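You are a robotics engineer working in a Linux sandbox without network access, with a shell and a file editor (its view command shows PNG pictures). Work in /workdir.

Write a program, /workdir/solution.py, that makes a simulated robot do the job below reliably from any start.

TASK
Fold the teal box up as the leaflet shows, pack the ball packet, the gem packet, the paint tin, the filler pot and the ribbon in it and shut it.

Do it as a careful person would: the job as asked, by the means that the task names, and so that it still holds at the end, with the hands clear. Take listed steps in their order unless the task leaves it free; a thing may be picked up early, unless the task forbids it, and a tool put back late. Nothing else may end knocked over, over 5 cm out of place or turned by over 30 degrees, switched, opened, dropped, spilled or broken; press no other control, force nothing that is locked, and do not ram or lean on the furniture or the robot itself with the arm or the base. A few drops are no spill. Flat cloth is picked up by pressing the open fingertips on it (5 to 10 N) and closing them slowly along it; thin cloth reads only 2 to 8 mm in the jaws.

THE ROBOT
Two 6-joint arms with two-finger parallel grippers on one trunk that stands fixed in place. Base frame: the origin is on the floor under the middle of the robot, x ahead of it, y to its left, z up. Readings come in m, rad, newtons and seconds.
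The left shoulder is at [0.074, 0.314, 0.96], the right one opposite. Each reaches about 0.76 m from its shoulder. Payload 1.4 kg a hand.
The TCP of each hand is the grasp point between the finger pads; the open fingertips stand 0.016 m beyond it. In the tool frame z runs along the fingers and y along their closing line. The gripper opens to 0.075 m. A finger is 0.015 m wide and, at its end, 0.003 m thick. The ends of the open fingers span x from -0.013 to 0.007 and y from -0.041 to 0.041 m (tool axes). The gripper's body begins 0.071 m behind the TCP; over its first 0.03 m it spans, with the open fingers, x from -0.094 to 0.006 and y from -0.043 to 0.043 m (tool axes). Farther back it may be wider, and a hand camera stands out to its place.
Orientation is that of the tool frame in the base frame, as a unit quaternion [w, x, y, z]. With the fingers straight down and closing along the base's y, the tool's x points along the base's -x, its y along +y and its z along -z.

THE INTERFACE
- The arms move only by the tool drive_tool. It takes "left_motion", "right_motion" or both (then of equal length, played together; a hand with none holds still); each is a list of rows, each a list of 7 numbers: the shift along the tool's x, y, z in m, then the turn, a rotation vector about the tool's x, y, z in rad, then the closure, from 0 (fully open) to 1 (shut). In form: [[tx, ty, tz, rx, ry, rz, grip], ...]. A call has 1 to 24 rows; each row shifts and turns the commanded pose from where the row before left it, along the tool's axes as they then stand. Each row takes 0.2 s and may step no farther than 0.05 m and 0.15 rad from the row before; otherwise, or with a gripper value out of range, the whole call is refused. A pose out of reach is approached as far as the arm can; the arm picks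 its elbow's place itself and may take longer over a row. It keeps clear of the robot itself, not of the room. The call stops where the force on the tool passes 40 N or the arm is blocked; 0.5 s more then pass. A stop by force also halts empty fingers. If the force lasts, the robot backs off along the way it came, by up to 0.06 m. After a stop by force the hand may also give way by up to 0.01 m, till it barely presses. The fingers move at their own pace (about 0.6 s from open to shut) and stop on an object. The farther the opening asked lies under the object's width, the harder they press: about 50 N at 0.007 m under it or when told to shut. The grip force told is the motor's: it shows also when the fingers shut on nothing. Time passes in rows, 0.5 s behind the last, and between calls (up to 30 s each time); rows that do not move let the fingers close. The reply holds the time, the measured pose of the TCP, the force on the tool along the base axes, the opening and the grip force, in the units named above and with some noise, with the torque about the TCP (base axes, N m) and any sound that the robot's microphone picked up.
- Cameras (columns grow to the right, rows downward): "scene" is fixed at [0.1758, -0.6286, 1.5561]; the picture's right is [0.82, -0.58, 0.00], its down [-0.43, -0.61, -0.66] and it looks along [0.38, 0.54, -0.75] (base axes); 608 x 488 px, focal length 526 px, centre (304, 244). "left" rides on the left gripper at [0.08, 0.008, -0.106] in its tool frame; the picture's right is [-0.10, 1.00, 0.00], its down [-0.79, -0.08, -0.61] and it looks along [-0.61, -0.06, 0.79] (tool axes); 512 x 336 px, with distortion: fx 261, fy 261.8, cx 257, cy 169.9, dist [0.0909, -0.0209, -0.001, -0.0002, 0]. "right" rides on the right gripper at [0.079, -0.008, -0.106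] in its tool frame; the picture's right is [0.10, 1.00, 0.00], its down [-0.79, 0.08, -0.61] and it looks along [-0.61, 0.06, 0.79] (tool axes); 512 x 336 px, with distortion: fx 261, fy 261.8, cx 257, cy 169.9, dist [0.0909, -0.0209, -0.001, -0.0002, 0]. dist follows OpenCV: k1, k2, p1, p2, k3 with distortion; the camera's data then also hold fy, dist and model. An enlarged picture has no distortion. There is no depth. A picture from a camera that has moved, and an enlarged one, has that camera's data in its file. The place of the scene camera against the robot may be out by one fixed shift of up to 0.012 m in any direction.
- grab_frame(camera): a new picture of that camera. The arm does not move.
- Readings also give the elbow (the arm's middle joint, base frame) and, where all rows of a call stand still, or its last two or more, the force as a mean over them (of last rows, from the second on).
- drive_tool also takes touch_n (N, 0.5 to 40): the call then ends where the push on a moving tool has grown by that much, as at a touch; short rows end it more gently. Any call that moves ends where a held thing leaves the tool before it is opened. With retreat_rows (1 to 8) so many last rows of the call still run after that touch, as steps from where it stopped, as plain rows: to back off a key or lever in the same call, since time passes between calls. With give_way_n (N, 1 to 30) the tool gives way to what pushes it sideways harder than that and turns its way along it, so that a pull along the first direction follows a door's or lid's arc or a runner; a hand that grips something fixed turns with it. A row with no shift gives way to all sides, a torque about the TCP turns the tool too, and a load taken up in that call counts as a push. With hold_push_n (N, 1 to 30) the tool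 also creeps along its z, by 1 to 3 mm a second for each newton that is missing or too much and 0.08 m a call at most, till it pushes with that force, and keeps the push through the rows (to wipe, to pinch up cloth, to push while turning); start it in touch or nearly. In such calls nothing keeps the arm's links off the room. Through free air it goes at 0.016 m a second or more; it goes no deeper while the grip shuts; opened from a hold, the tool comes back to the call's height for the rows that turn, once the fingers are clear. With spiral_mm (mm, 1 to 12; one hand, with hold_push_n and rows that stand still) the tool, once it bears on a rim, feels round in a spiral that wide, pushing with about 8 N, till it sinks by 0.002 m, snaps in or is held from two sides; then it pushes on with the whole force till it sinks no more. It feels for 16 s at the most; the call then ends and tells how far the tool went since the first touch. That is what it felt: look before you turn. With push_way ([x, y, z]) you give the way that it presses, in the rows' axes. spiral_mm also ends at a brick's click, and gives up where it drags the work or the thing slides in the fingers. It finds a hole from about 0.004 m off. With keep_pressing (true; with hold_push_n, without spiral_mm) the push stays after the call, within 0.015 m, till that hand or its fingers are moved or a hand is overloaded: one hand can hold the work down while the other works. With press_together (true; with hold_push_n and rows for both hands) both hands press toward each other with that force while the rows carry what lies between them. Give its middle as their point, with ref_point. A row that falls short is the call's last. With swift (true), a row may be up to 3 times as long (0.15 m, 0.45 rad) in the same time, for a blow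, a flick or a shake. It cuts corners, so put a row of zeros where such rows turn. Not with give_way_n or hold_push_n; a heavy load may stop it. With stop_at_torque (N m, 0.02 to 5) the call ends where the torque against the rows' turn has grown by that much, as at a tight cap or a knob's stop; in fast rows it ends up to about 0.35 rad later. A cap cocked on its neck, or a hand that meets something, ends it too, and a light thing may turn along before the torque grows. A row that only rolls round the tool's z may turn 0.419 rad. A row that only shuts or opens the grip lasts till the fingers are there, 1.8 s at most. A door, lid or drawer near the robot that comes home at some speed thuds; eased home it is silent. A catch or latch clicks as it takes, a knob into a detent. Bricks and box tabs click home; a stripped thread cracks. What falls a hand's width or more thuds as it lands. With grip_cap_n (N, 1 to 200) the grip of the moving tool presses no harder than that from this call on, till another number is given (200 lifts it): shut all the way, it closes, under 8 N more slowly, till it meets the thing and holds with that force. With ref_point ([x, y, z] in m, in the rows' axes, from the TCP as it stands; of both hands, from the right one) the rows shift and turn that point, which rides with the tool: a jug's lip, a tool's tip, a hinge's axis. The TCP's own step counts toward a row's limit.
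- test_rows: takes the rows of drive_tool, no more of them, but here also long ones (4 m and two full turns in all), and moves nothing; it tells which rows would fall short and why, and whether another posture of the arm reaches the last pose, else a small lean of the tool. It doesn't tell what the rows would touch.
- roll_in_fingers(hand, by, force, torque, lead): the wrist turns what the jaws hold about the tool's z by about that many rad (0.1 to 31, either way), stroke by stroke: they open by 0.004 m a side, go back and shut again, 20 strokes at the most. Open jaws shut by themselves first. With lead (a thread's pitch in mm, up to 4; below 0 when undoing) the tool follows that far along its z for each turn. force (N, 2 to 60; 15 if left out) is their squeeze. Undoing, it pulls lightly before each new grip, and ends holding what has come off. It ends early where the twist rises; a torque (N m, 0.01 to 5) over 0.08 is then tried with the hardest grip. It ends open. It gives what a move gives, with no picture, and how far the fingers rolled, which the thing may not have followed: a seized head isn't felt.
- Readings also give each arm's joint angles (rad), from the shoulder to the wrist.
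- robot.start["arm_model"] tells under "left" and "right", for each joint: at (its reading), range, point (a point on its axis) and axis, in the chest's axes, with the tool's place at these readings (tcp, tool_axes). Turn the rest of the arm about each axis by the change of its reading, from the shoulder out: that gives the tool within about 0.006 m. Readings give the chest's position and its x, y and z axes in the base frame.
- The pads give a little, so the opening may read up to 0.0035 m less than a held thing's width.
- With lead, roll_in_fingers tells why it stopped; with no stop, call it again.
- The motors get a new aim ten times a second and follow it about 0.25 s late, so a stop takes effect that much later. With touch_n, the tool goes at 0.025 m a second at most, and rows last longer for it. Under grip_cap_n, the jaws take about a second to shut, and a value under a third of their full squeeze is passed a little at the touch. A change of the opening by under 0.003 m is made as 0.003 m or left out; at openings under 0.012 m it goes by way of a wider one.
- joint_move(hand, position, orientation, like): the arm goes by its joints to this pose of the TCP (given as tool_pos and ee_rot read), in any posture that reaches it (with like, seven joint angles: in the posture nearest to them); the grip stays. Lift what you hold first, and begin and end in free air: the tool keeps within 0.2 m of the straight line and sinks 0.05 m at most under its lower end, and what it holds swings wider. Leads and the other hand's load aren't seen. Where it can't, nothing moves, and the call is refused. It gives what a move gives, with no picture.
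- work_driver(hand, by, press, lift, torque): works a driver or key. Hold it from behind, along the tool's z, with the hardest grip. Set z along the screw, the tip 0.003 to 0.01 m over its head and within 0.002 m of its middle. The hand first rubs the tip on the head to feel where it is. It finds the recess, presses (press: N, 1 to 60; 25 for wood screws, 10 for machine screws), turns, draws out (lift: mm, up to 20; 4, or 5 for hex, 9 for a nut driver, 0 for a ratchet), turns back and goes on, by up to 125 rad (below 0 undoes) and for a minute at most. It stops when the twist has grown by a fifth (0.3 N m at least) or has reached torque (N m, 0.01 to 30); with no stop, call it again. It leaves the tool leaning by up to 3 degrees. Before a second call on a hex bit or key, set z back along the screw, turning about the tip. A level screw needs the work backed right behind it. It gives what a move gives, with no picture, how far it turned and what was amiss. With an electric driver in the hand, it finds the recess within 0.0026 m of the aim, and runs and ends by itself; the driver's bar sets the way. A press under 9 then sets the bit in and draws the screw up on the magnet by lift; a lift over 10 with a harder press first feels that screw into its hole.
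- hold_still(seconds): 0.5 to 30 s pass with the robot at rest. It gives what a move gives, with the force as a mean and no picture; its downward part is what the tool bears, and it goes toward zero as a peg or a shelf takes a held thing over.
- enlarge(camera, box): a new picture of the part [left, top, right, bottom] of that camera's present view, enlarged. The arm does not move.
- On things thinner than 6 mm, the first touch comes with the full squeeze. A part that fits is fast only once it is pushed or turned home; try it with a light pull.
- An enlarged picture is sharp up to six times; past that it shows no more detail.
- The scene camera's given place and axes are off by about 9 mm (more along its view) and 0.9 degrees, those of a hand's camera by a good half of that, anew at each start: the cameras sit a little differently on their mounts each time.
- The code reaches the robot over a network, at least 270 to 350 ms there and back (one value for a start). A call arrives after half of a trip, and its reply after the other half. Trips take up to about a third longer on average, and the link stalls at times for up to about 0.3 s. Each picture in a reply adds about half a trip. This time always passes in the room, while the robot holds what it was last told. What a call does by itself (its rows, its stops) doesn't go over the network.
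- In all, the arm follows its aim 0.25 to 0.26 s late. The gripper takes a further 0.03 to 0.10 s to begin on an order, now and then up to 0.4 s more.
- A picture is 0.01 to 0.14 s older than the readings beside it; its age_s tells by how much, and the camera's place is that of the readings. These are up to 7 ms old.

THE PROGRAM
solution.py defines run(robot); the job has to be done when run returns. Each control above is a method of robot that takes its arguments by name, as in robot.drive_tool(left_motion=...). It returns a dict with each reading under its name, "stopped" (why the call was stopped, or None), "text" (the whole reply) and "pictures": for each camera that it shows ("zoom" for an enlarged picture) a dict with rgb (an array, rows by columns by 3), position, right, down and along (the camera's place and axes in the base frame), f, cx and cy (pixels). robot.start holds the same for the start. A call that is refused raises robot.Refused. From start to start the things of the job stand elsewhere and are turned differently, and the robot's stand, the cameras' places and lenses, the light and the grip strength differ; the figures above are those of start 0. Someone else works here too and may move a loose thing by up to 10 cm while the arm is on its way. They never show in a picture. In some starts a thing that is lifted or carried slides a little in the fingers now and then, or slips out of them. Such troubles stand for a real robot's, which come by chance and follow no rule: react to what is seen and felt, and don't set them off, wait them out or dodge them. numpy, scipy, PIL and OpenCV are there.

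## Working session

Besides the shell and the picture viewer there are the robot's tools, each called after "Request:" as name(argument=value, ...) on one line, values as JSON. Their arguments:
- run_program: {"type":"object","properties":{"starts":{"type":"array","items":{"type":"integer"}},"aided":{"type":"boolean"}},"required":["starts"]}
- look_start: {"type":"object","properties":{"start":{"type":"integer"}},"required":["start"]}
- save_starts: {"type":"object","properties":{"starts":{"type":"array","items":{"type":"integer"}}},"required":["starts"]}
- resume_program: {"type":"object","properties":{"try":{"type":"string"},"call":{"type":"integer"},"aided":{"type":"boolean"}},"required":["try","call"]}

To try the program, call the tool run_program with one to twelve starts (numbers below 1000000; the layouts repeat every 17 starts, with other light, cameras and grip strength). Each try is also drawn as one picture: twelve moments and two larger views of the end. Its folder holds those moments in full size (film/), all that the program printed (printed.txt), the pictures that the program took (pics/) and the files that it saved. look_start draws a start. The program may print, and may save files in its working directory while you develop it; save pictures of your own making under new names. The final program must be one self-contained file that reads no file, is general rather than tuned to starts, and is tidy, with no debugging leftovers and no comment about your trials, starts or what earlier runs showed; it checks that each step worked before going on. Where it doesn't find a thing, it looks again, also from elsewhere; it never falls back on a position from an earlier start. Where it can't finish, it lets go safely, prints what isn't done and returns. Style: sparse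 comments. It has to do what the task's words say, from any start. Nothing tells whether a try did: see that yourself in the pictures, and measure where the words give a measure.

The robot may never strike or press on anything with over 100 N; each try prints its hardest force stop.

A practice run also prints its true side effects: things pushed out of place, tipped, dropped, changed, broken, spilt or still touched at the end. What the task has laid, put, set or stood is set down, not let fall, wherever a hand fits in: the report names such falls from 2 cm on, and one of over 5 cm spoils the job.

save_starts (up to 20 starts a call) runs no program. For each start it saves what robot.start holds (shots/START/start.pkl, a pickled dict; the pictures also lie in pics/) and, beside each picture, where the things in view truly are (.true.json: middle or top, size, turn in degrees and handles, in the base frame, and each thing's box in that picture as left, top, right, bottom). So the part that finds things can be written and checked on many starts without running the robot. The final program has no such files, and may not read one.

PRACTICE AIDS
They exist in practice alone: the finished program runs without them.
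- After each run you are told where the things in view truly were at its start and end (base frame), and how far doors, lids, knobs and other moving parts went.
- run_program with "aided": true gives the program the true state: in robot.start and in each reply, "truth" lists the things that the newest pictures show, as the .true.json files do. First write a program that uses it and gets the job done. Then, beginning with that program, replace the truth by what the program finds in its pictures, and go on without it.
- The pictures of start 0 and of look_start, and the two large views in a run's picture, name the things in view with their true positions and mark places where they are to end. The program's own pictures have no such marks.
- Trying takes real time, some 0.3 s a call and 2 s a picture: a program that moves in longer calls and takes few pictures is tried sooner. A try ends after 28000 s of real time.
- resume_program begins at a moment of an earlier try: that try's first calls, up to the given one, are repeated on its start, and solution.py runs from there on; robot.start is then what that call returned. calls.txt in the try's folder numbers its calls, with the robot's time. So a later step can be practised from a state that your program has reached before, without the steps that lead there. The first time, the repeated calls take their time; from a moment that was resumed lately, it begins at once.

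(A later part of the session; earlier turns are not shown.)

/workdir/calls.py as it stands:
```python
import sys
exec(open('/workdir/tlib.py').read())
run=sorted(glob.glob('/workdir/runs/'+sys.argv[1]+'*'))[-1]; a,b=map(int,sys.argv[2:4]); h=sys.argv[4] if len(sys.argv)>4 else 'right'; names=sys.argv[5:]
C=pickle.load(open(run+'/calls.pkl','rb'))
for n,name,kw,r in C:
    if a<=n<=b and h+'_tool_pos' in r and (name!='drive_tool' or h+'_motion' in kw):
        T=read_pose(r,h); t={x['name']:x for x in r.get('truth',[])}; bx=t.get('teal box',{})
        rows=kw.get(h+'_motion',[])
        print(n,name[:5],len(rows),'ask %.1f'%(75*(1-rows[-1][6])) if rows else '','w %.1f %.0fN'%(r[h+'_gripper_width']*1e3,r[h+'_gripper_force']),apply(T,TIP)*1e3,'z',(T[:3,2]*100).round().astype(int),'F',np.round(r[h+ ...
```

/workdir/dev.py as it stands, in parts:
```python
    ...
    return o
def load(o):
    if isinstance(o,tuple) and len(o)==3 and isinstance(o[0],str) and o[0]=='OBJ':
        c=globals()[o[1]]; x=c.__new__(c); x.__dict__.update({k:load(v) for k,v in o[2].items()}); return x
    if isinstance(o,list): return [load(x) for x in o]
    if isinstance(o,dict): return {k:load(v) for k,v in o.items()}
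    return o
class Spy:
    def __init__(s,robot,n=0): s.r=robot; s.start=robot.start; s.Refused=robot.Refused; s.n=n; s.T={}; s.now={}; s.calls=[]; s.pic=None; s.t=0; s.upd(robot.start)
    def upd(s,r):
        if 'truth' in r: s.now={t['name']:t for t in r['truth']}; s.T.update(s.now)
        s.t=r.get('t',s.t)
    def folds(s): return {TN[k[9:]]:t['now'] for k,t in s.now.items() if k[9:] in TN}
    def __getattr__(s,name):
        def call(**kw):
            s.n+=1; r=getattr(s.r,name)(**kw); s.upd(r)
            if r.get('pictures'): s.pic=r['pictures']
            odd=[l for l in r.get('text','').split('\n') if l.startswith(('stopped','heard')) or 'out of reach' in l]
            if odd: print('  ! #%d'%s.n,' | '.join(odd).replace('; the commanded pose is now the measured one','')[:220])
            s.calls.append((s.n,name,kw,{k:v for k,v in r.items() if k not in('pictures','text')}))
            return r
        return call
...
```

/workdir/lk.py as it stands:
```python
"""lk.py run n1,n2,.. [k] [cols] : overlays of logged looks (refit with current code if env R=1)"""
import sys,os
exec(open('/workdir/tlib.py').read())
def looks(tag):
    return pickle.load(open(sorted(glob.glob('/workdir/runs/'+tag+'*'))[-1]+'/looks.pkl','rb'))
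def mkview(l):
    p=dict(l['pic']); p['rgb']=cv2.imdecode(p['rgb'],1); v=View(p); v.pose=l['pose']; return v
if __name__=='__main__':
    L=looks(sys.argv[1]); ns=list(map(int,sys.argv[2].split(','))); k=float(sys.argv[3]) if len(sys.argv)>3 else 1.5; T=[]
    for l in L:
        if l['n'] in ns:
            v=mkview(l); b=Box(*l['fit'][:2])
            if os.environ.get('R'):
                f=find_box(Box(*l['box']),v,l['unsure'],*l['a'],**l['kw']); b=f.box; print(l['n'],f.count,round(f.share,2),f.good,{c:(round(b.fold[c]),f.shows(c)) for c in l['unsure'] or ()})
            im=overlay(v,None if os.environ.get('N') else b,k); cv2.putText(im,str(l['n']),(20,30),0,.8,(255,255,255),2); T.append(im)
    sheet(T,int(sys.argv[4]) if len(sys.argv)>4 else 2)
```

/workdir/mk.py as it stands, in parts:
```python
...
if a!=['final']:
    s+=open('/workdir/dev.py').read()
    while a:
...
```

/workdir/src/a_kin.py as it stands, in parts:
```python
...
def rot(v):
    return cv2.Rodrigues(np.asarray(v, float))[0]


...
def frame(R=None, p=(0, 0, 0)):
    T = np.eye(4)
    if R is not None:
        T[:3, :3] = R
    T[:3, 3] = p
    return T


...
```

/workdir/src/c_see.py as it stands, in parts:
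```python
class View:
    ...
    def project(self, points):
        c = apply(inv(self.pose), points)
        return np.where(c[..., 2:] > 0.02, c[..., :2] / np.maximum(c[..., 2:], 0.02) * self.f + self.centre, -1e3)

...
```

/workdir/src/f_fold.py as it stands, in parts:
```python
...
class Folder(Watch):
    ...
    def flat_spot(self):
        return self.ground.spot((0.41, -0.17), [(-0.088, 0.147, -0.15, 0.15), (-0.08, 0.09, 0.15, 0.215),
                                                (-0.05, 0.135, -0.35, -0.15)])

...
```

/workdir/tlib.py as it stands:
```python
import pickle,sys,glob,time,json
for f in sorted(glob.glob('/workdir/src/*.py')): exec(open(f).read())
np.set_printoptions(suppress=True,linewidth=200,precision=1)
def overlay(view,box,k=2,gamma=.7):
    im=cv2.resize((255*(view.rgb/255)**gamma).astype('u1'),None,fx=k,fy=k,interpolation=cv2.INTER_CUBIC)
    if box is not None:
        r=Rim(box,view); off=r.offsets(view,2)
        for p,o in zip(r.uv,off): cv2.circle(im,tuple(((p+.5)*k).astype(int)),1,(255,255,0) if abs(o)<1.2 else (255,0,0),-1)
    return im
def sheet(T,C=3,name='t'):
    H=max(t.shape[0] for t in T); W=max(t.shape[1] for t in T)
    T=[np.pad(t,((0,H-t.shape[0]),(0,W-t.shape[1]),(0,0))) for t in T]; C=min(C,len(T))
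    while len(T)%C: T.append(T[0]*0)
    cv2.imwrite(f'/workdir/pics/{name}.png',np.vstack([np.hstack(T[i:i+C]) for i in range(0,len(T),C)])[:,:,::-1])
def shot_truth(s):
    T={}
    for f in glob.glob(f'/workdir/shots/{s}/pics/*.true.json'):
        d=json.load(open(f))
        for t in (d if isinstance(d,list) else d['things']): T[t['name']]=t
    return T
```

```bash
cd /workdir && python3 calls.py 055_start0 202 206; python3 calls.py 055_start0 222 230; echo;  python3 calls.py 055_start12 99 103; python3 calls.py 055_start12 118 121; echo; python3 calls.py 055_start3 81 91;  python3 calls.py 055_start3 152 159; echo; python3 calls.py 055_start5 117 124;python3 calls.py 055_start5 203 211
cat > /tmp/g.py <<'E'
exec(open('/workdir/lk.py').read().split("if __name__")[0])
src=open('/workdir/dev.py').read(); exec(src[src.index('def load'):src.index('class Spy')])
T=[];G=[]
for s in(0,3,5,12):
    J=load(pickle.load(open(f'runs/055_start{s}/state1.pkl','rb'))[2]); h=J.hands[1]; e=h.errors
    V=[mkview(l) for l in looks(f'055_start{s}') if l['cam']=='right' and l['n']<27]
    im=np.median([v.rgb for v in V],0).astype('u1'); v=V[0]; v.pose=h.mount@frame(rot(e[12:15]),e[9:12])
    big=cv2.resize(im[110:190,160:360],None,fx=4,fy=4,interpolation=cv2.INTER_CUBIC)
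    for P in [(xx,yy,.016) for xx in(-.003,.003) for yy in(-.0405,-.0375,.0375,.0405)]:
        u=v.project(np.array(P)); cv2.circle(big,tuple(((u-[160,110]+.5)*4).astype(int)),2,(255,0,0),-1)
    g=(255*J.ground.blocked[::-1,::-1]).astype('u1'); g=cv2.cvtColor(cv2.resize(g,None,fx=2.6,fy=2.6,interpolation=0),cv2.COLOR_GRAY2RGB)
    T+=[big,g]; print(s,J.flat_spot())
sheet(T,2)
E
python3 /tmp/g.py
```

```text
202 drive 2 ask 75.0 w 74.9 0N [ 520.1 -186.7  740.9] z [  -1    5 -100] F [6 2 2] [0.429, -0.191, 0.741]  {'left side': 35.3, 'right side': 79.2}
203 drive 6 ask 75.0 w 74.9 0N [ 519.  -186.7  737.3] z [  -1    5 -100] F [ 2  1 23] [0.429, -0.191, 0.741]  {'left side': 35.3, 'right side': 79.2}
204 drive 3 ask 69.0 w 69.7 3N [ 516.3 -187.1  737.1] z [  -1    4 -100] F [ 2  1 22] [0.429, -0.191, 0.741]  {'left side': 36.7, 'right side': 79.2}
205 drive 12 ask 61.2 w 62.7 0N [ 512.  -186.1  746.8] z [ 28   5 -96] F [ 3  2 17] [0.429, -0.191, 0.741]  {'left side': 61.6, 'right side': 79.1}
206 drive 12 ask 43.2 w 45.2 1N [ 513.4 -184.5  754.5] z [ 51   6 -86] F [1 0 0] [0.412, -0.193, 0.742]  {'left side': 57.4, 'right side': 78.5}
222 drive 1 ask 75.0 w 74.9 0N [ 499.  -187.   744.1] z [  -2    4 -100] F [-2 -1  1] [0.41, -0.193, 0.742]  {'left side': 36.9, 'right side': 78.5}
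223 drive 2 ask 75.0 w 74.9 0N [ 499.6 -186.8  740.4] z [  -2    4 -100] F [1 1 2] [0.41, -0.193, 0.741]  {'left side': 36.9, 'right side': 78.5}
224 drive 6 ask 75.0 w 74.9 0N [ 498.7 -187.1  737.2] z [  -2    4 -100] F [ 3  2 21] [0.41, -0.193, 0.741]  {'left side': 36.9, 'right side': 78.5}
225 drive 3 ask 69.0 w 69.4 2N [ 496.1 -186.7  737.2] z [  -2    4 -100] F [ 2  2 22] [0.41, -0.193, 0.741]  {'left side': 38.2, 'right side': 78.5}
226 drive 12 ask 60.3 w 59.5 0N [ 490.4 -187.5  746.3] z [ 28   5 -96] F [ 1  0 20] [0.41, -0.193, 0.741]  {'left side': 67.3, 'right side': 78.5}
227 drive 12 ask 39.6 w 41.1 0N [ 484.3 -185.8  748.4] z [ 50   7 -86] F [ 4  1 12] [0.397, -0.195, 0.741]  {'left side': 79.5, 'right side': 78.2}
228 drive 12 ask 17.9 w 17.7 0N [ 472.2 -185.9  742.6] z [ 56   8 -82] F [ 3 -1 12] [0.39, -0.196, 0.741]  {'left side': 106.1, 'right side': 78.1}
229 drive 1 ask 17.7 w 17.7 0N [ 472.  -185.9  742.7] z [ 56   7 -82] F [ 3  0 11] [0.39, -0.196, 0.741]  {'left side': 106.2, 'right side': 78.1}
230 hold_ 0  w 17.7 0N [ 472.  -186.2  742.6] z [ 56   7 -82] F [ 2  0 11] [0.39, -0.196, 0.741]  {'left side': 106.2, 'right side': 78.1}

99 drive 2 ask 75.0 w 74.8 0N [ 405.2 -154.3  742.2] z [  -2    1 -100] F [-1  0  5] [0.504, -0.13, 0.741]  {'right side': 34.9}
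100 drive 6 ask 75.0 w 74.8 0N [ 400.7 -154.4  739. ] z [  -3    1 -100] F [ 2  0 20] [0.504, -0.13, 0.741]  {'right side': 34.9}
101 drive 3 ask 69.0 w 68.9 0N [ 405.1 -154.6  739.6] z [  -3    0 -100] F [ 0 -1 23] [0.503, -0.13, 0.741]  {'right side': 35.4}
102 drive 12 ask 61.7 w 61.8 2N [ 409.4 -155.   750.2] z [-32   5 -95] F [-5  1 22] [0.504, -0.13, 0.741]  {'right side': 57.5}
103 drive 12 ask 41.2 w 48.6 1N [ 404.6 -155.8  760.1] z [-49   7 -87] F [2 0 1] [0.516, -0.132, 0.742]  {'right side': 35.6}
118 drive 6 ask 75.0 w 74.5 0N [ 412.3 -157.2  739.3] z [  -4    0 -100] F [-2  0 21] [0.52, -0.133, 0.741]  {'right side': 33.2}
119 drive 3 ask 69.0 w 69.4 0N [ 415.6 -158.1  739.4] z [  -3    0 -100] F [-2 -1 22] [0.52, -0.133, 0.741]  {'right side': 33.2}
120 drive 12 ask 63.0 w 62.4 0N [ 422.1 -159.   751.2] z [-32   6 -94] F [-3  0 22] [0.521, -0.133, 0.741]  {'right side': 52.6}
121 drive 12 ask 52.0 w 53.2 0N [ 423.4 -157.6  762.7] z [-57  12 -82] F [2 1 0] [0.534, -0.132, 0.742]  {'right side': 36.4}

81 drive 1 ask 75.0 w 74.6 0N [ 511.2 -417.1  744.5] z [  -6    1 -100] F [-6  0  0] [0.424, -0.391, 0.742]  {'left side': 34.4}
82 drive 2 ask 75.0 w 74.6 0N [ 512.6 -417.2  742.1] z [  -5    1 -100] F [2 0 2] [0.424, -0.391, 0.741]  {'left side': 34.4}
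83 drive 6 ask 75.0 w 74.6 0N [ 511.7 -416.9  740.1] z [  -5    2 -100] F [-1  0 22] [0.424, -0.391, 0.741]  {'left side': 34.4}
84 drive 3 ask 69.0 w 69.0 3N [ 509.9 -416.   740.2] z [  -5    2 -100] F [ 1  0 23] [0.424, -0.391, 0.741]  {'left side': 37.0}
85 drive 12 ask 61.6 w 62.6 0N [ 505.8 -414.8  746.9] z [ 24  -8 -97] F [ 3  0 19] [0.424, -0.391, 0.741]  {'left side': 61.0}
86 drive 12 ask 44.7 w 44.2 2N [ 502.8 -411.2  747.4] z [ 49 -15 -86] F [ 3 -2 10] [0.411, -0.387, 0.741]  {'left side': 71.2}
87 drive 12 ask 18.8 w 26.7 2N [ 496.8 -412.3  746.7] z [ 53 -19 -82] F [ 0 -1  0] [0.406, -0.386, 0.742]  {'left side': 95.3}
88 drive 7 ask 18.8 w 17.3 0N [ 487.4 -406.7  739.3] z [ 51 -16 -84] F [ 4 -1 10] [0.404, -0.385, 0.741]  {'left side': 106.1}
89 drive 3 ask 16.7 w 17.3 0N [ 486.4 -406.3  738.7] z [ 51 -16 -84] F [ 4 -3 11] [0.404, -0.385, 0.741]  {'left side': 106.5}
90 hold_ 0  w 17.3 0N [ 486.3 -406.3  738.7] z [ 51 -16 -84] F [ 3 -1 11] [0.404, -0.385, 0.741]  {'left side': 106.5}
91 drive 7 ask 75.0 w 74.1 0N [ 506.8 -413.9  756. ] z [ 51 -17 -85] F [ 2 -1 10] [0.402, -0.384, 0.741]  {'left side': 62.3}
152 drive 7 ask 59.8 w 59.7 0N [ 286.8 -182.1  739.6] z [  -2   -2 -100] F [-4  0 26] [0.395, -0.178, 0.741]  {'right side': 18.5, 'left side': 77.4}
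153 drive 6 ask 45.3 w 48.8 6N [ 290.4 -182.3  739.2] z [  -1   -3 -100] F [-4  1 26] [0.395, -0.178, 0.741]  {'right side': 19.0, 'left side': 77.4}
154 drive 3 ask 44.8 w 42.3 1N [ 289.8 -185.1  743.7] z [  -2   -5 -100] F [0 1 1] [0.396, -0.179, 0.742]  {'right side': 23.2, 'left side': 77.3}
155 drive 1 ask 44.8 w 45.2 1N [ 288.6 -181.7  740.9] z [  -3   -2 -100] F [-6  0 31] [0.396, -0.179, 0.742]  {'right side': 17.2, 'left side': 77.3}
156 drive 5 ask 44.8 w 45.2 0N [ 292.8 -180.   753.2] z [-36  -2 -93] F [-8  0 28] [0.396, -0.179, 0.741]  {'right side': 36.2, 'left side': 77.3}
157 drive 5 ask 44.8 w 45.7 3N [ 299.3 -178.6  762.7] z [-62  -1 -78] F [-6 -1 20] [0.396, -0.179, 0.741]  {'right side': 53.6, 'left side': 77.3}
158 hold_ 0  w 45.9 4N [ 299.6 -178.7  762.6] z [-62  -1 -78] F [-5  0 20] [0.396, -0.179, 0.741]  {'right side': 53.6, 'left side': 77.3}
159 drive 7 ask 75.0 w 52.9 0N [ 292.6 -181.3  770.5] z [-65  -2 -76] F [0 0 1] [0.397, -0.179, 0.742]  {'right side': 28.4, 'left side': 77.3}

117 drive 2 ask 75.0 w 74.6 0N [ 449.7 -195.1  740.5] z [  -9   -2 -100] F [0 0 4] [0.358, -0.182, 0.741]  {'left side': 32.2}
118 drive 6 ask 75.0 w 74.9 1N [ 449.4 -194.8  740. ] z [ -10   -2 -100] F [-4 -2 24] [0.358, -0.182, 0.741]  {'left side': 32.2}
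119 drive 3 ask 69.0 w 69.8 7N [ 447.7 -194.8  740.1] z [-10  -2 -99] F [ 0  0 24] [0.358, -0.182, 0.741]  {'left side': 33.1}
120 drive 12 ask 62.5 w 62.7 0N [ 445.  -196.2  743.2] z [ 21  -5 -98] F [ 0  1 23] [0.357, -0.182, 0.741]  {'left side': 55.0}
121 drive 12 ask 49.3 w 49.0 0N [ 444.2 -195.5  742.2] z [ 51  -6 -86] F [ 1 -2 18] [0.346, -0.182, 0.741]  {'left side': 63.4}
122 drive 12 ask 19.6 w 21.4 16N [ 439.9 -197.6  751.4] z [ 57 -11 -82] F [-4 -2 26] [0.349, -0.181, 0.741]  {'left side': 85.8}
123 drive 5 ask 16.1 w 20.2 29N [ 439.2 -198.   752.3] z [ 57 -11 -82] F [-4 -2 27] [0.349, -0.181, 0.741]  {'left side': 87.5}
124 hold_ 0  w 19.8 27N [ 439.2 -198.   752.4] z [ 57 -11 -82] F [-5 -1 27] [0.35, -0.181, 0.741]  {'left side': 88.3}
203 drive 1 ask 75.0 w 74.9 0N [ 300.4 -176.8  744.4] z [ -9  -5 -99] F [ 0 -1 -1] [0.394, -0.163, 0.742]  {'right side': 31.5, 'left side': 73.9}
204 drive 2 ask 75.0 w 74.9 0N [ 300.3 -177.4  741.9] z [ -9  -6 -99] F [-1  0  4] [0.394, -0.163, 0.741]  {'right side': 31.5, 'left side': 73.9}
205 drive 6 ask 75.0 w 74.9 0N [ 298.7 -178.1  741.8] z [-10  -6 -99] F [-2 -1 26] [0.394, -0.163, 0.741]  {'right side': 31.5, 'left side': 73.9}
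206 drive 3 ask 69.0 w 69.1 2N [ 301.3 -177.9  741.8] z [-10  -6 -99] F [-3 -1 25] [0.394, -0.162, 0.741]  {'right side': 31.8, 'left side': 73.9}
207 drive 12 ask 62.6 w 62.1 0N [ 306.4 -173.7  758.2] z [-40  -4 -92] F [-1  0 22] [0.394, -0.162, 0.741]  {'right side': 57.3, 'left side': 73.9}
208 drive 12 ask 50.4 w 51.2 0N [ 316.7 -170.3  769.3] z [-66  -2 -75] F [-5  0 22] [0.395, -0.162, 0.741]  {'right side': 82.0, 'left side': 73.8}
209 drive 12 ask 19.8 w 19.2 0N [ 326.4 -169.7  760.3] z [-67  -2 -74] F [-9 -1 20] [0.397, -0.162, 0.741]  {'right side': 114.7, 'left side': 73.7}
210 drive 5 ask 16.0 w 15.4 0N [ 327.9 -169.7  759. ] z [-67  -2 -74] F [-5  1 19] [0.397, -0.162, 0.741]  {'right side': 118.9, 'left side': 73.7}
211 hold_ 0  w 15.4 0N [ 327.9 -169.6  759. ] z [-67  -1 -74] F [-2  1 19] [0.397, -0.162, 0.741]  {'right side': 118.9, 'left side': 73.7}
0 (np.float64(0.43499999999999994), np.float64(-0.19499999999999992), 0.0)
3 (np.float64(0.40499999999999997), np.float64(-0.18499999999999991), 0.0)
5 (np.float64(0.41), np.float64(-0.1699999999999999), 0.0)
12 (np.float64(0.42999999999999994), np.float64(-0.1699999999999999), 0.0)
```

View /workdir/pics/t.png

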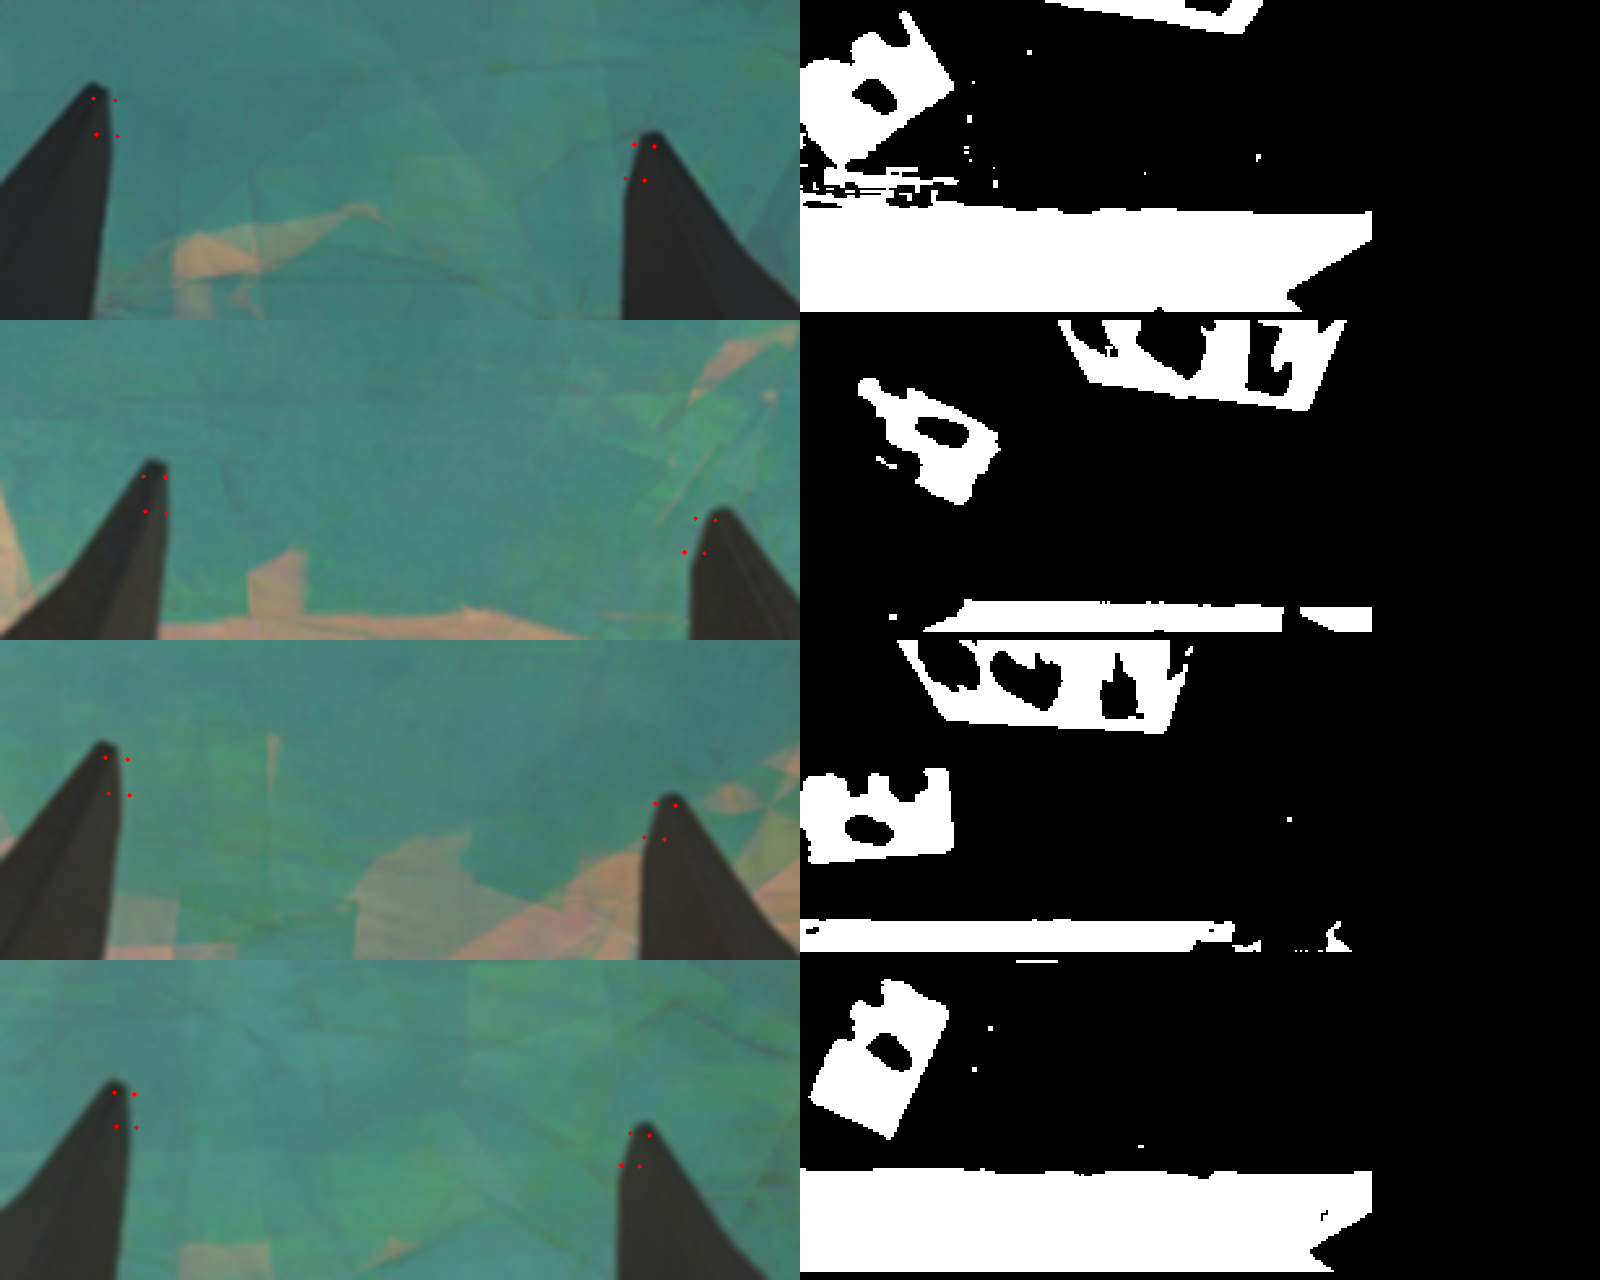

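```bash
cd /workdir && ls && wc -l src/*.py && cat mk.py && cat dev.py
```

```text
__pycache__
calls.py
dev.py
lk.py
mk.py
o.sh
old
pics
runs
sheet.py
shots
solution.py
src
start0
sub.py
tlib.py
  149 src/a_kin.py
  117 src/b_box.py
  203 src/c_see.py
  235 src/d_arm.py
  151 src/e_watch.py
  159 src/f_fold.py
   41 src/h_run.py
 1055 total
#!/usr/bin/env python3
"""mk.py [-r run state] [-u until] [-v level] [extra.py]: dev build; mk.py final: plain build"""
import sys,glob,base64,zlib,pickle,py_compile
a=sys.argv[1:]; s=''.join(open(f).read() for f in sorted(glob.glob('/workdir/src/*.py')))
if a!=['final']:
    s+=open('/workdir/dev.py').read()
    while a:
        k=a.pop(0)
        if k=='-r':
            run=sorted(glob.glob('/workdir/runs/'+a.pop(0)+'*'))[-1]; b=open(run+'/state%s.pkl'%a.pop(0),'rb').read()
            s+='RESUME=%r\n'%base64.b64encode(zlib.compress(b)).decode(); print('resume',run,'call',pickle.loads(b)[0])
        elif k=='-u': s+='UNTIL=%s\n'%a.pop(0)
        elif k=='-v': s+='VERBOSE=%s\n'%a.pop(0)
        else: s+=open(k).read()
open('/workdir/solution.py','w').write(s); py_compile.compile('/workdir/solution.py',doraise=True)


# ---- dev harness
import pickle, io, contextlib, traceback, base64, zlib, time, sys
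np.set_printoptions(suppress=True, linewidth=200, precision=1)
TN={'right side':'near','left side':'far','right front ear':'near front ear','left front ear':'far front ear','right back ear':'near back ear','left back ear':'far back ear','front wall':'front','wall top':'top','inner wall':'inner','back wall':'back','lid':'lid','lid flap':'flap','right lid wing':'near wing','left lid wing':'far wing'}
def short(n): return ''.join(w[0] for w in n.split()) if ' ' in n else n
def dump(o):
    if isinstance(o,(Hand,Chain,Box,Ground,Rig)) or type(o).__name__ in('Item',): return ('OBJ',type(o).__name__,{k:dump(v) for k,v in o.__dict__.items() if k not in('robot','left','right')})
    if isinstance(o,list): return [dump(x) for x in o]
    if isinstance(o,dict): return {k:dump(v) for k,v in o.items()}
    return o
def load(o):
    if isinstance(o,tuple) and len(o)==3 and isinstance(o[0],str) and o[0]=='OBJ':
        c=globals()[o[1]]; x=c.__new__(c); x.__dict__.update({k:load(v) for k,v in o[2].items()}); return x
    if isinstance(o,list): return [load(x) for x in o]
    if isinstance(o,dict): return {k:load(v) for k,v in o.items()}
    return o
class Spy:
    def __init__(s,robot,n=0): s.r=robot; s.start=robot.start; s.Refused=robot.Refused; s.n=n; s.T={}; s.now={}; s.calls=[]; s.pic=None; s.t=0; s.upd(robot.start)
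    def upd(s,r):
        if 'truth' in r: s.now={t['name']:t for t in r['truth']}; s.T.update(s.now)
        s.t=r.get('t',s.t)
    def folds(s): return {TN[k[9:]]:t['now'] for k,t in s.now.items() if k[9:] in TN}
    def __getattr__(s,name):
        def call(**kw):
            s.n+=1; r=getattr(s.r,name)(**kw); s.upd(r)
            if r.get('pictures'): s.pic=r['pictures']
            odd=[l for l in r.get('text','').split('\n') if l.startswith(('stopped','heard')) or 'out of reach' in l]
            if odd: print('  ! #%d'%s.n,' | '.join(odd).replace('; the commanded pose is now the measured one','')[:220])
            s.calls.append((s.n,name,kw,{k:v for k,v in r.items() if k not in('pictures','text')}))
            return r
        return call
def state(spy,box=None):
    b=spy.T.get('teal box'); out=''
    if b:
        out='T(%.3f %.3f %.0f%s)'%(*b['centre'][:2],b['yaw']%360-180,' tilt%d'%b['tilt'] if b['tilt'] else '')
        if box: out+=' e(%.0f %.0f %.1f z%.1f)'%((box.spot[0]-b['centre'][0])*1e3,(box.spot[1]-b['centre'][1])*1e3,box.spot[2]/RAD-(b['yaw']%360-180),(box.pose[2,3]-TABLE-CARD/2)*1e3)
    F=spy.folds()
    for n in CREASES:
        t=F.get(n); m=box.fold[n] if box else None
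        if box is None:
            if t is not None and abs(t)>3: out+=' %s %.0f'%(short(n),t)
        elif (t is not None and abs(t-m)>3) or n in state.watch: out+=' %s %.0f/%s'%(short(n),m,'%.0f'%t if t is not None else '?')
    return out
state.watch=()
LOOKS=[]; _find=find_box
def find_box(box,view,unsure=None,*a,**kw):
    t0=time.process_time(); fit=_find(box,view,unsure,*a,**kw); spy=JOB.robot; state.watch=tuple(unsure or ())
    cam=list(spy.pic)[0]; ok=fit.good and all(fit.shows(c) for c in unsure or ())
    if VERBOSE>1 or not ok or unsure: print(' look #%d %s n%d %.2f%s'%(spy.n,cam[0],fit.count,fit.share,'' if ok else ' BAD' if not fit.good else ' UNSHOWN'),state(spy,fit.box))
    pic=dict(spy.pic[cam]); pic['rgb']=cv2.imencode('.png',np.asarray(pic['rgb'],'u1'))[1]
    LOOKS.append(dict(n=spy.n,cam=cam,pic=pic,pose=view.pose,box=(box.pose,box.fold),unsure=unsure,a=a,kw=kw,fit=(fit.box.pose,fit.box.fold,fit.count,fit.share,ok),truth=dict(spy.now),T=dict(spy.T)))
    return fit
def say(*a):
    print('  #%d'%JOB.robot.n,*a,state(JOB.robot))
_cal=Hand.calibrate
def cal(self,s,spot,lee):
    r=_cal(self,s,spot,lee)
    if len(s)>4: print(' cal',self.name,len(s),'miss',r[1]*1e3,'dq',self.errors[:6]/RAD,'base',self.errors[6:9]*1e3,'cam',self.errors[9:12]*1e3)
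    return r
Hand.calibrate=cal
VERBOSE=1; RESUME=None; UNTIL=99; HOOK=None
def run(robot):
    global JOB
    with open('out.txt','w') as o, contextlib.redirect_stdout(o):
        try:
            if RESUME:
                n,k,d=pickle.loads(zlib.decompress(base64.b64decode(RESUME))); JOB=load(d); JOB.robot=Spy(robot,n); JOB.left,JOB.right=JOB.hands
            else: k=0; JOB=Job(Spy(robot))
            spy=JOB.robot; steps=JOB.steps()
            if HOOK: HOOK(JOB)
            for i in range(k,min(UNTIL,len(steps))):
                print('==',i,steps[i][0],'#%d t=%.0f'%(spy.n,spy.t)); ok=JOB.attempt(*steps[i])
                if not ok: print('GAVE UP'); break
                pickle.dump((spy.n,i+1,dump(JOB)),open('state%d.pkl'%(i+1),'wb'))
            else:
                if UNTIL>len(steps): JOB.withdraw()
            print('== end #%d t=%.0f'%(spy.n,spy.t),state(spy))
        except Exception: traceback.print_exc(file=o)
        pickle.dump(LOOKS,open('looks.pkl','wb')); pickle.dump(JOB.robot.calls,open('calls.pkl','wb'))
```

```bash
cd /workdir && cat src/a_kin.py src/b_box.py
```

```text
import itertools
import re

import cv2
import numpy as np
from scipy.optimize import least_squares
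from scipy.spatial.transform import Rotation

X, Y, Z = np.eye(3)
RAD = np.pi / 180


def unit(v):
    v = np.asarray(v, float)
    return v / np.linalg.norm(v)


def rot(v):
    return cv2.Rodrigues(np.asarray(v, float))[0]


def rotvec(R):
    return Rotation.from_matrix(R).as_rotvec()


def frame(R=None, p=(0, 0, 0)):
    T = np.eye(4)
    if R is not None:
        T[:3, :3] = R
    T[:3, 3] = p
    return T


def inv(T):
    return frame(T[:3, :3].T, -T[:3, :3].T @ T[:3, 3])


def apply(T, p):
    return np.asarray(p, float) @ T[:3, :3].T + T[:3, 3]


def about(point, v):
    R = rot(v)
    return frame(R, point - R @ point)


def blend(A, B, s):
    R = A[:3, :3] @ rot(s * rotvec(A[:3, :3].T @ B[:3, :3]))
    return frame(R, (1 - s) * A[:3, 3] + s * B[:3, 3])


def gap(A, B):
    return np.linalg.norm(A[:3, 3] - B[:3, 3]), np.linalg.norm(rotvec(A[:3, :3].T @ B[:3, :3]))


def aim(z, x):
    """Tool axes with the fingers along z and the camera side as near x as may be."""
    z = unit(z)
    x = unit(x - z * (z @ x))
    return np.column_stack([x, np.cross(z, x), z])


def heading(a):
    return np.array([np.cos(a), np.sin(a), 0.0])


def read_pose(reply, hand):
    w, x, y, z = reply[hand + "_ee_rot"]
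    return frame(Rotation.from_quat([x, y, z, w]).as_matrix(), reply[hand + "_tool_pos"])


class Chain:
    """The six joints of one arm."""

    USED = [0, 1, 3, 4, 5, 6]
    MASSES = np.array([0, 1.4, 1.0, 0.47, 0.4, 0.7])

    def __init__(self, start, hand):
        model = start["arm_model"][hand]
        chest = np.array(start["chest position"])
        self.at = np.array(model["at"])[self.USED]
        self.range = np.array(model["range"])[self.USED]
        self.point = np.array(model["point"])[self.USED] + chest
        self.axis = np.array([unit(a) for a in np.array(model["axis"])[self.USED]])
        axes = np.array(model["tool_axes"])
        self.tool = frame(aim(axes[2], axes[0]), np.array(model["tcp"]) + chest)
        p, a = self.point, self.axis
        wrist = p[5] + a[5] * ((p[4] - p[5]) @ a[5])
        self.wrist = apply(inv(self.tool), wrist)
        self.offset = np.linalg.norm((p[1] - p[0])[:2])
        self.links = [np.linalg.norm(v) for v in (p[2] - p[1], p[3] - p[2], wrist - p[3])]
        self.centres = [p[0], (p[1] + p[2]) / 2, (p[2] + p[3]) / 2, (p[3] + wrist) / 2, wrist,
                        apply(self.tool, [-0.04, 0, -0.09])]
        self.sign = np.array([a[0, 2], 1, 1, 1, -a[4] @ np.cross(a[1], unit(p[3] - wrist)),
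                              a[5] @ self.tool[:3, 2]]).round()
        self.zero = np.zeros(6)
        self.zero = self.at - self.solve(self.tool)[0]
        self.range[2, 0] = self.zero[2] + 0.25

    def frames(self, q):
        T, out = np.eye(4), []
        for point, axis, turn in zip(self.point, self.axis, q - self.at):
            T = T @ about(point, axis * turn)
            out.append(T)
        return out

    def forward(self, q):
        return self.frames(q)[-1] @ self.tool

    def axes(self, frames):
        return (np.array([apply(T, p) for T, p in zip(frames, self.point)]),
                np.array([T[:3, :3] @ a for T, a in zip(frames, self.axis)]))

    def torques(self, q, point, force):
        """What the joints have to give for a force at a point of the tool."""
        frames = self.frames(q)
        points, axes = self.axes(frames)
        return (axes * np.cross(apply(frames[-1] @ self.tool, point) - points, force)).sum(1)

    def weights(self, q):
        """What the joints have to give to carry the arm."""
        frames = self.frames(q)
        points, axes = self.axes(frames)
        centres = np.array([apply(T, c) for T, c in zip(frames, self.centres)])
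        beyond = np.triu(np.ones((6, 6))) * self.MASSES
        return (axes * np.cross(beyond @ centres - beyond.sum(1)[:, None] * points, 9.81 * Z)).sum(1)

    def solve(self, T):
        """Joint angles, and where the elbow, the knuckle and the wrist then are."""
        wrist = apply(T, self.wrist)
        d = wrist - self.point[0]
        swing = np.arctan2(d[1], d[0])
        radial = heading(swing)
        normal = np.cross(Z, radial)
        z = T[:3, 2]
        u = unit(z - normal * (z @ normal))
        l1, l2, l3 = self.links
        shoulder = np.r_[self.point[0, :2], self.point[1, 2]] + self.offset * radial
        knuckle = wrist - l3 * u
        r, h = (knuckle - shoulder) @ radial, (knuckle - shoulder)[2]
        c = (r * r + h * h - l1 * l1 - l2 * l2) / (2 * l1 * l2)
        bend = np.arccos(np.clip(c, -1, 1))
        rise = np.arctan2(h, r) + np.arctan2(l2 * np.sin(bend), l1 + l2 * np.cos(bend))
        pitch = rise - bend + np.pi / 2 - np.arctan2(u @ radial, -u[2])
        back = np.cross(normal, u)
        roll = np.arctan2(np.cross(back, T[:3, 0]) @ z, back @ T[:3, 0])
        q = self.zero + self.sign * [swing, -rise, bend, pitch, -np.arcsin(z @ normal), roll]
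        elbow = shoulder + l1 * (np.cos(rise) * radial + np.sin(rise) * Z)
        return q, (elbow, knuckle, wrist)


TABLE = 0.740
CARD = 0.0028


def mirrored(points):
    return [(-x, y) for x, y in points[::-1]]


def build_panels():
    """name: (parent, hinge point, hinge axis, outline) in the flat blank; x to the far side, y to the front."""
    def whole(half):
        return half + mirrored(half)

    ear = [(84.8, 83.5), (133, 83.5), (133, 122.5), (123.2, 142.3), (84.8, 142.3)]
    wing = [(76.5, -295), (122.7, -276.2), (122.7, -193.5), (114, -176.3), (104.3, -162), (95.4, -152.1),
            (86, -146.3), (76.5, -145)]
    table = {
        "base": (None, (0, 0), X, whole([(81.5, -86.5), (81.5, 86.5)])),
        "front": ("base", (0, 86.5), X, whole([(83, 86.5), (83, 139.7)])),
        "top": ("front", (0, 139.7), X, whole([(78.8, 139.7), (78.5, 146.5)])),
        "inner": ("top", (0, 146.5), X, whole([(78.5, 146.5), (75.5, 196.5)])),
        "back": ("base", (0, -86.5), -X, whole([(81.7, -139.7), (81.7, -86.5)])),
        "lid": ("back", (0, -139.7), -X, whole([(78.2, -302.4), (78.2, -139.7)])),
        "flap": ("lid", (0, -302.4), -X, whole([(60.7, -345.3), (72.5, -302.4)])),
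    }
    for side, s in SIDES.items():
        flip = list if s > 0 else mirrored
        table[side] = ("base", (81.5 * s, 0), -s * Y, flip([(81.5, -83.5), (134.8, -83.5), (134.8, 83.5), (81.5, 83.5)]))
        table[side + " front ear"] = (side, (0, 83.5), X, flip(ear))
        table[side + " back ear"] = (side, (0, -83.5), -X, flip([(x, -y) for x, y in ear[::-1]]))
        table[side + " wing"] = ("lid", (76.5 * s, 0), -s * Y, flip(wing))
        table[side + " tab"] = ("inner", (0, 196.5), X, flip([(27, 196.5), (63, 196.5), (60, 199.5), (30, 199.5)]))
    return {name: (parent, np.r_[hinge, 0] / 1000, axis, np.array(outline) / 1000)
            for name, (parent, hinge, axis, outline) in table.items()}


def lineage(name):
    return [name] + lineage(PANELS[name][0]) if name else []


def walls(outline):
    """Outward normals and offsets of a convex outline's edges."""
    d = np.roll(outline, -1, 0) - outline
    normal = np.c_[d[:, 1], -d[:, 0]] / np.linalg.norm(d, axis=1)[:, None]
    return normal, (normal * outline).sum(1)


def beyond(outline, points):
    normal, offset = walls(outline)
    return (points[..., :2] @ normal.T - offset).max(-1)


def build_rim(step=0.005):
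    """Each panel as a slab of planes (flagged where they show teal), and points along the edges of its faces."""
    slabs, rows = [], []
    for i, (name, (parent, _, _, outline)) in enumerate(PANELS.items()):
        kin = [PANELS[n][3] for n in NAMES if n == parent or PANELS[n][0] == name]
        planes = [(0, 0, 1, CARD / 2, 1), (0, 0, -1, CARD / 2, 1)]
        for a, b, normal, offset in zip(outline, np.roll(outline, -1, 0), *walls(outline)):
            length = np.linalg.norm(b - a)
            count = max(1, int(length / step))
            points = a + np.outer((np.arange(count) + 0.5) / count, b - a)
            joined = np.min([beyond(k, points + 0.001 * normal) for k in kin], 0) < 0
            planes.append((*normal, 0, offset, joined.mean() > 0.6))
            rows += [(i, *p, z, *(b - a) / length, 0) for p in points for z in (CARD / 2, -CARD / 2) if length > 0.008]
        slabs.append(np.array(planes, float))
    rows = np.array(rows)
    return slabs, rows[:, 0].astype(int), rows[:, 1:4], rows[:, 4:7]


SIDES = {"near": -1, "far": 1}
PANELS = build_panels()
NAMES = list(PANELS)
CREASES = [n for n in NAMES[1:] if not n.endswith("tab")]
SWINGS = np.array([[crease in lineage(name) for crease in CREASES] for name in NAMES])
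SLABS, RIM_PANEL, RIM_AT, RIM_WAY = build_rim()


def lying(x, y, yaw):
    return frame(rot(Z * yaw), [x, y, TABLE + CARD / 2])


class Box:
    """Where the base lies and how far each crease is folded (degrees)."""

    def __init__(self, pose, fold=None):
        self.pose = pose
        self.fold = dict.fromkeys(NAMES[1:], 0.0) | (fold or {})
        self.frames = {"base": pose}
        for name in NAMES[1:]:
            parent, hinge, axis, _ = PANELS[name]
            self.frames[name] = self.frames[parent] @ about(hinge, axis * self.fold[name] * RAD)

    @property
    def spot(self):
        return self.pose[0, 3], self.pose[1, 3], np.arctan2(self.pose[1, 0], self.pose[0, 0])

    def folded(self, fold):
        return Box(self.pose, self.fold | fold)

    def moved(self, pose):
        return Box(pose, self.fold)

    def hit(self, eye, rays):
        """How far along each ray the card is met, and whether it shows teal there."""
        depth, teal = np.full(len(rays), np.inf), np.zeros(len(rays), bool)
        for name, planes in zip(NAMES, SLABS):
            back = inv(self.frames[name])
            slope = rays @ (planes[:, :3] @ back[:3, :3]).T + 1e-12
            t = (planes[:, 3] - planes[:, :3] @ apply(back, eye)) / slope
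            entries = np.where(slope < 0, t, -np.inf)
            enter = entries.max(1)
            met = (enter < np.where(slope > 0, t, np.inf).min(1)) & (enter > 0) & (enter < depth)
            depth[met], teal[met] = enter[met], planes[entries[met].argmax(1), 4] > 0
        return depth, teal
```

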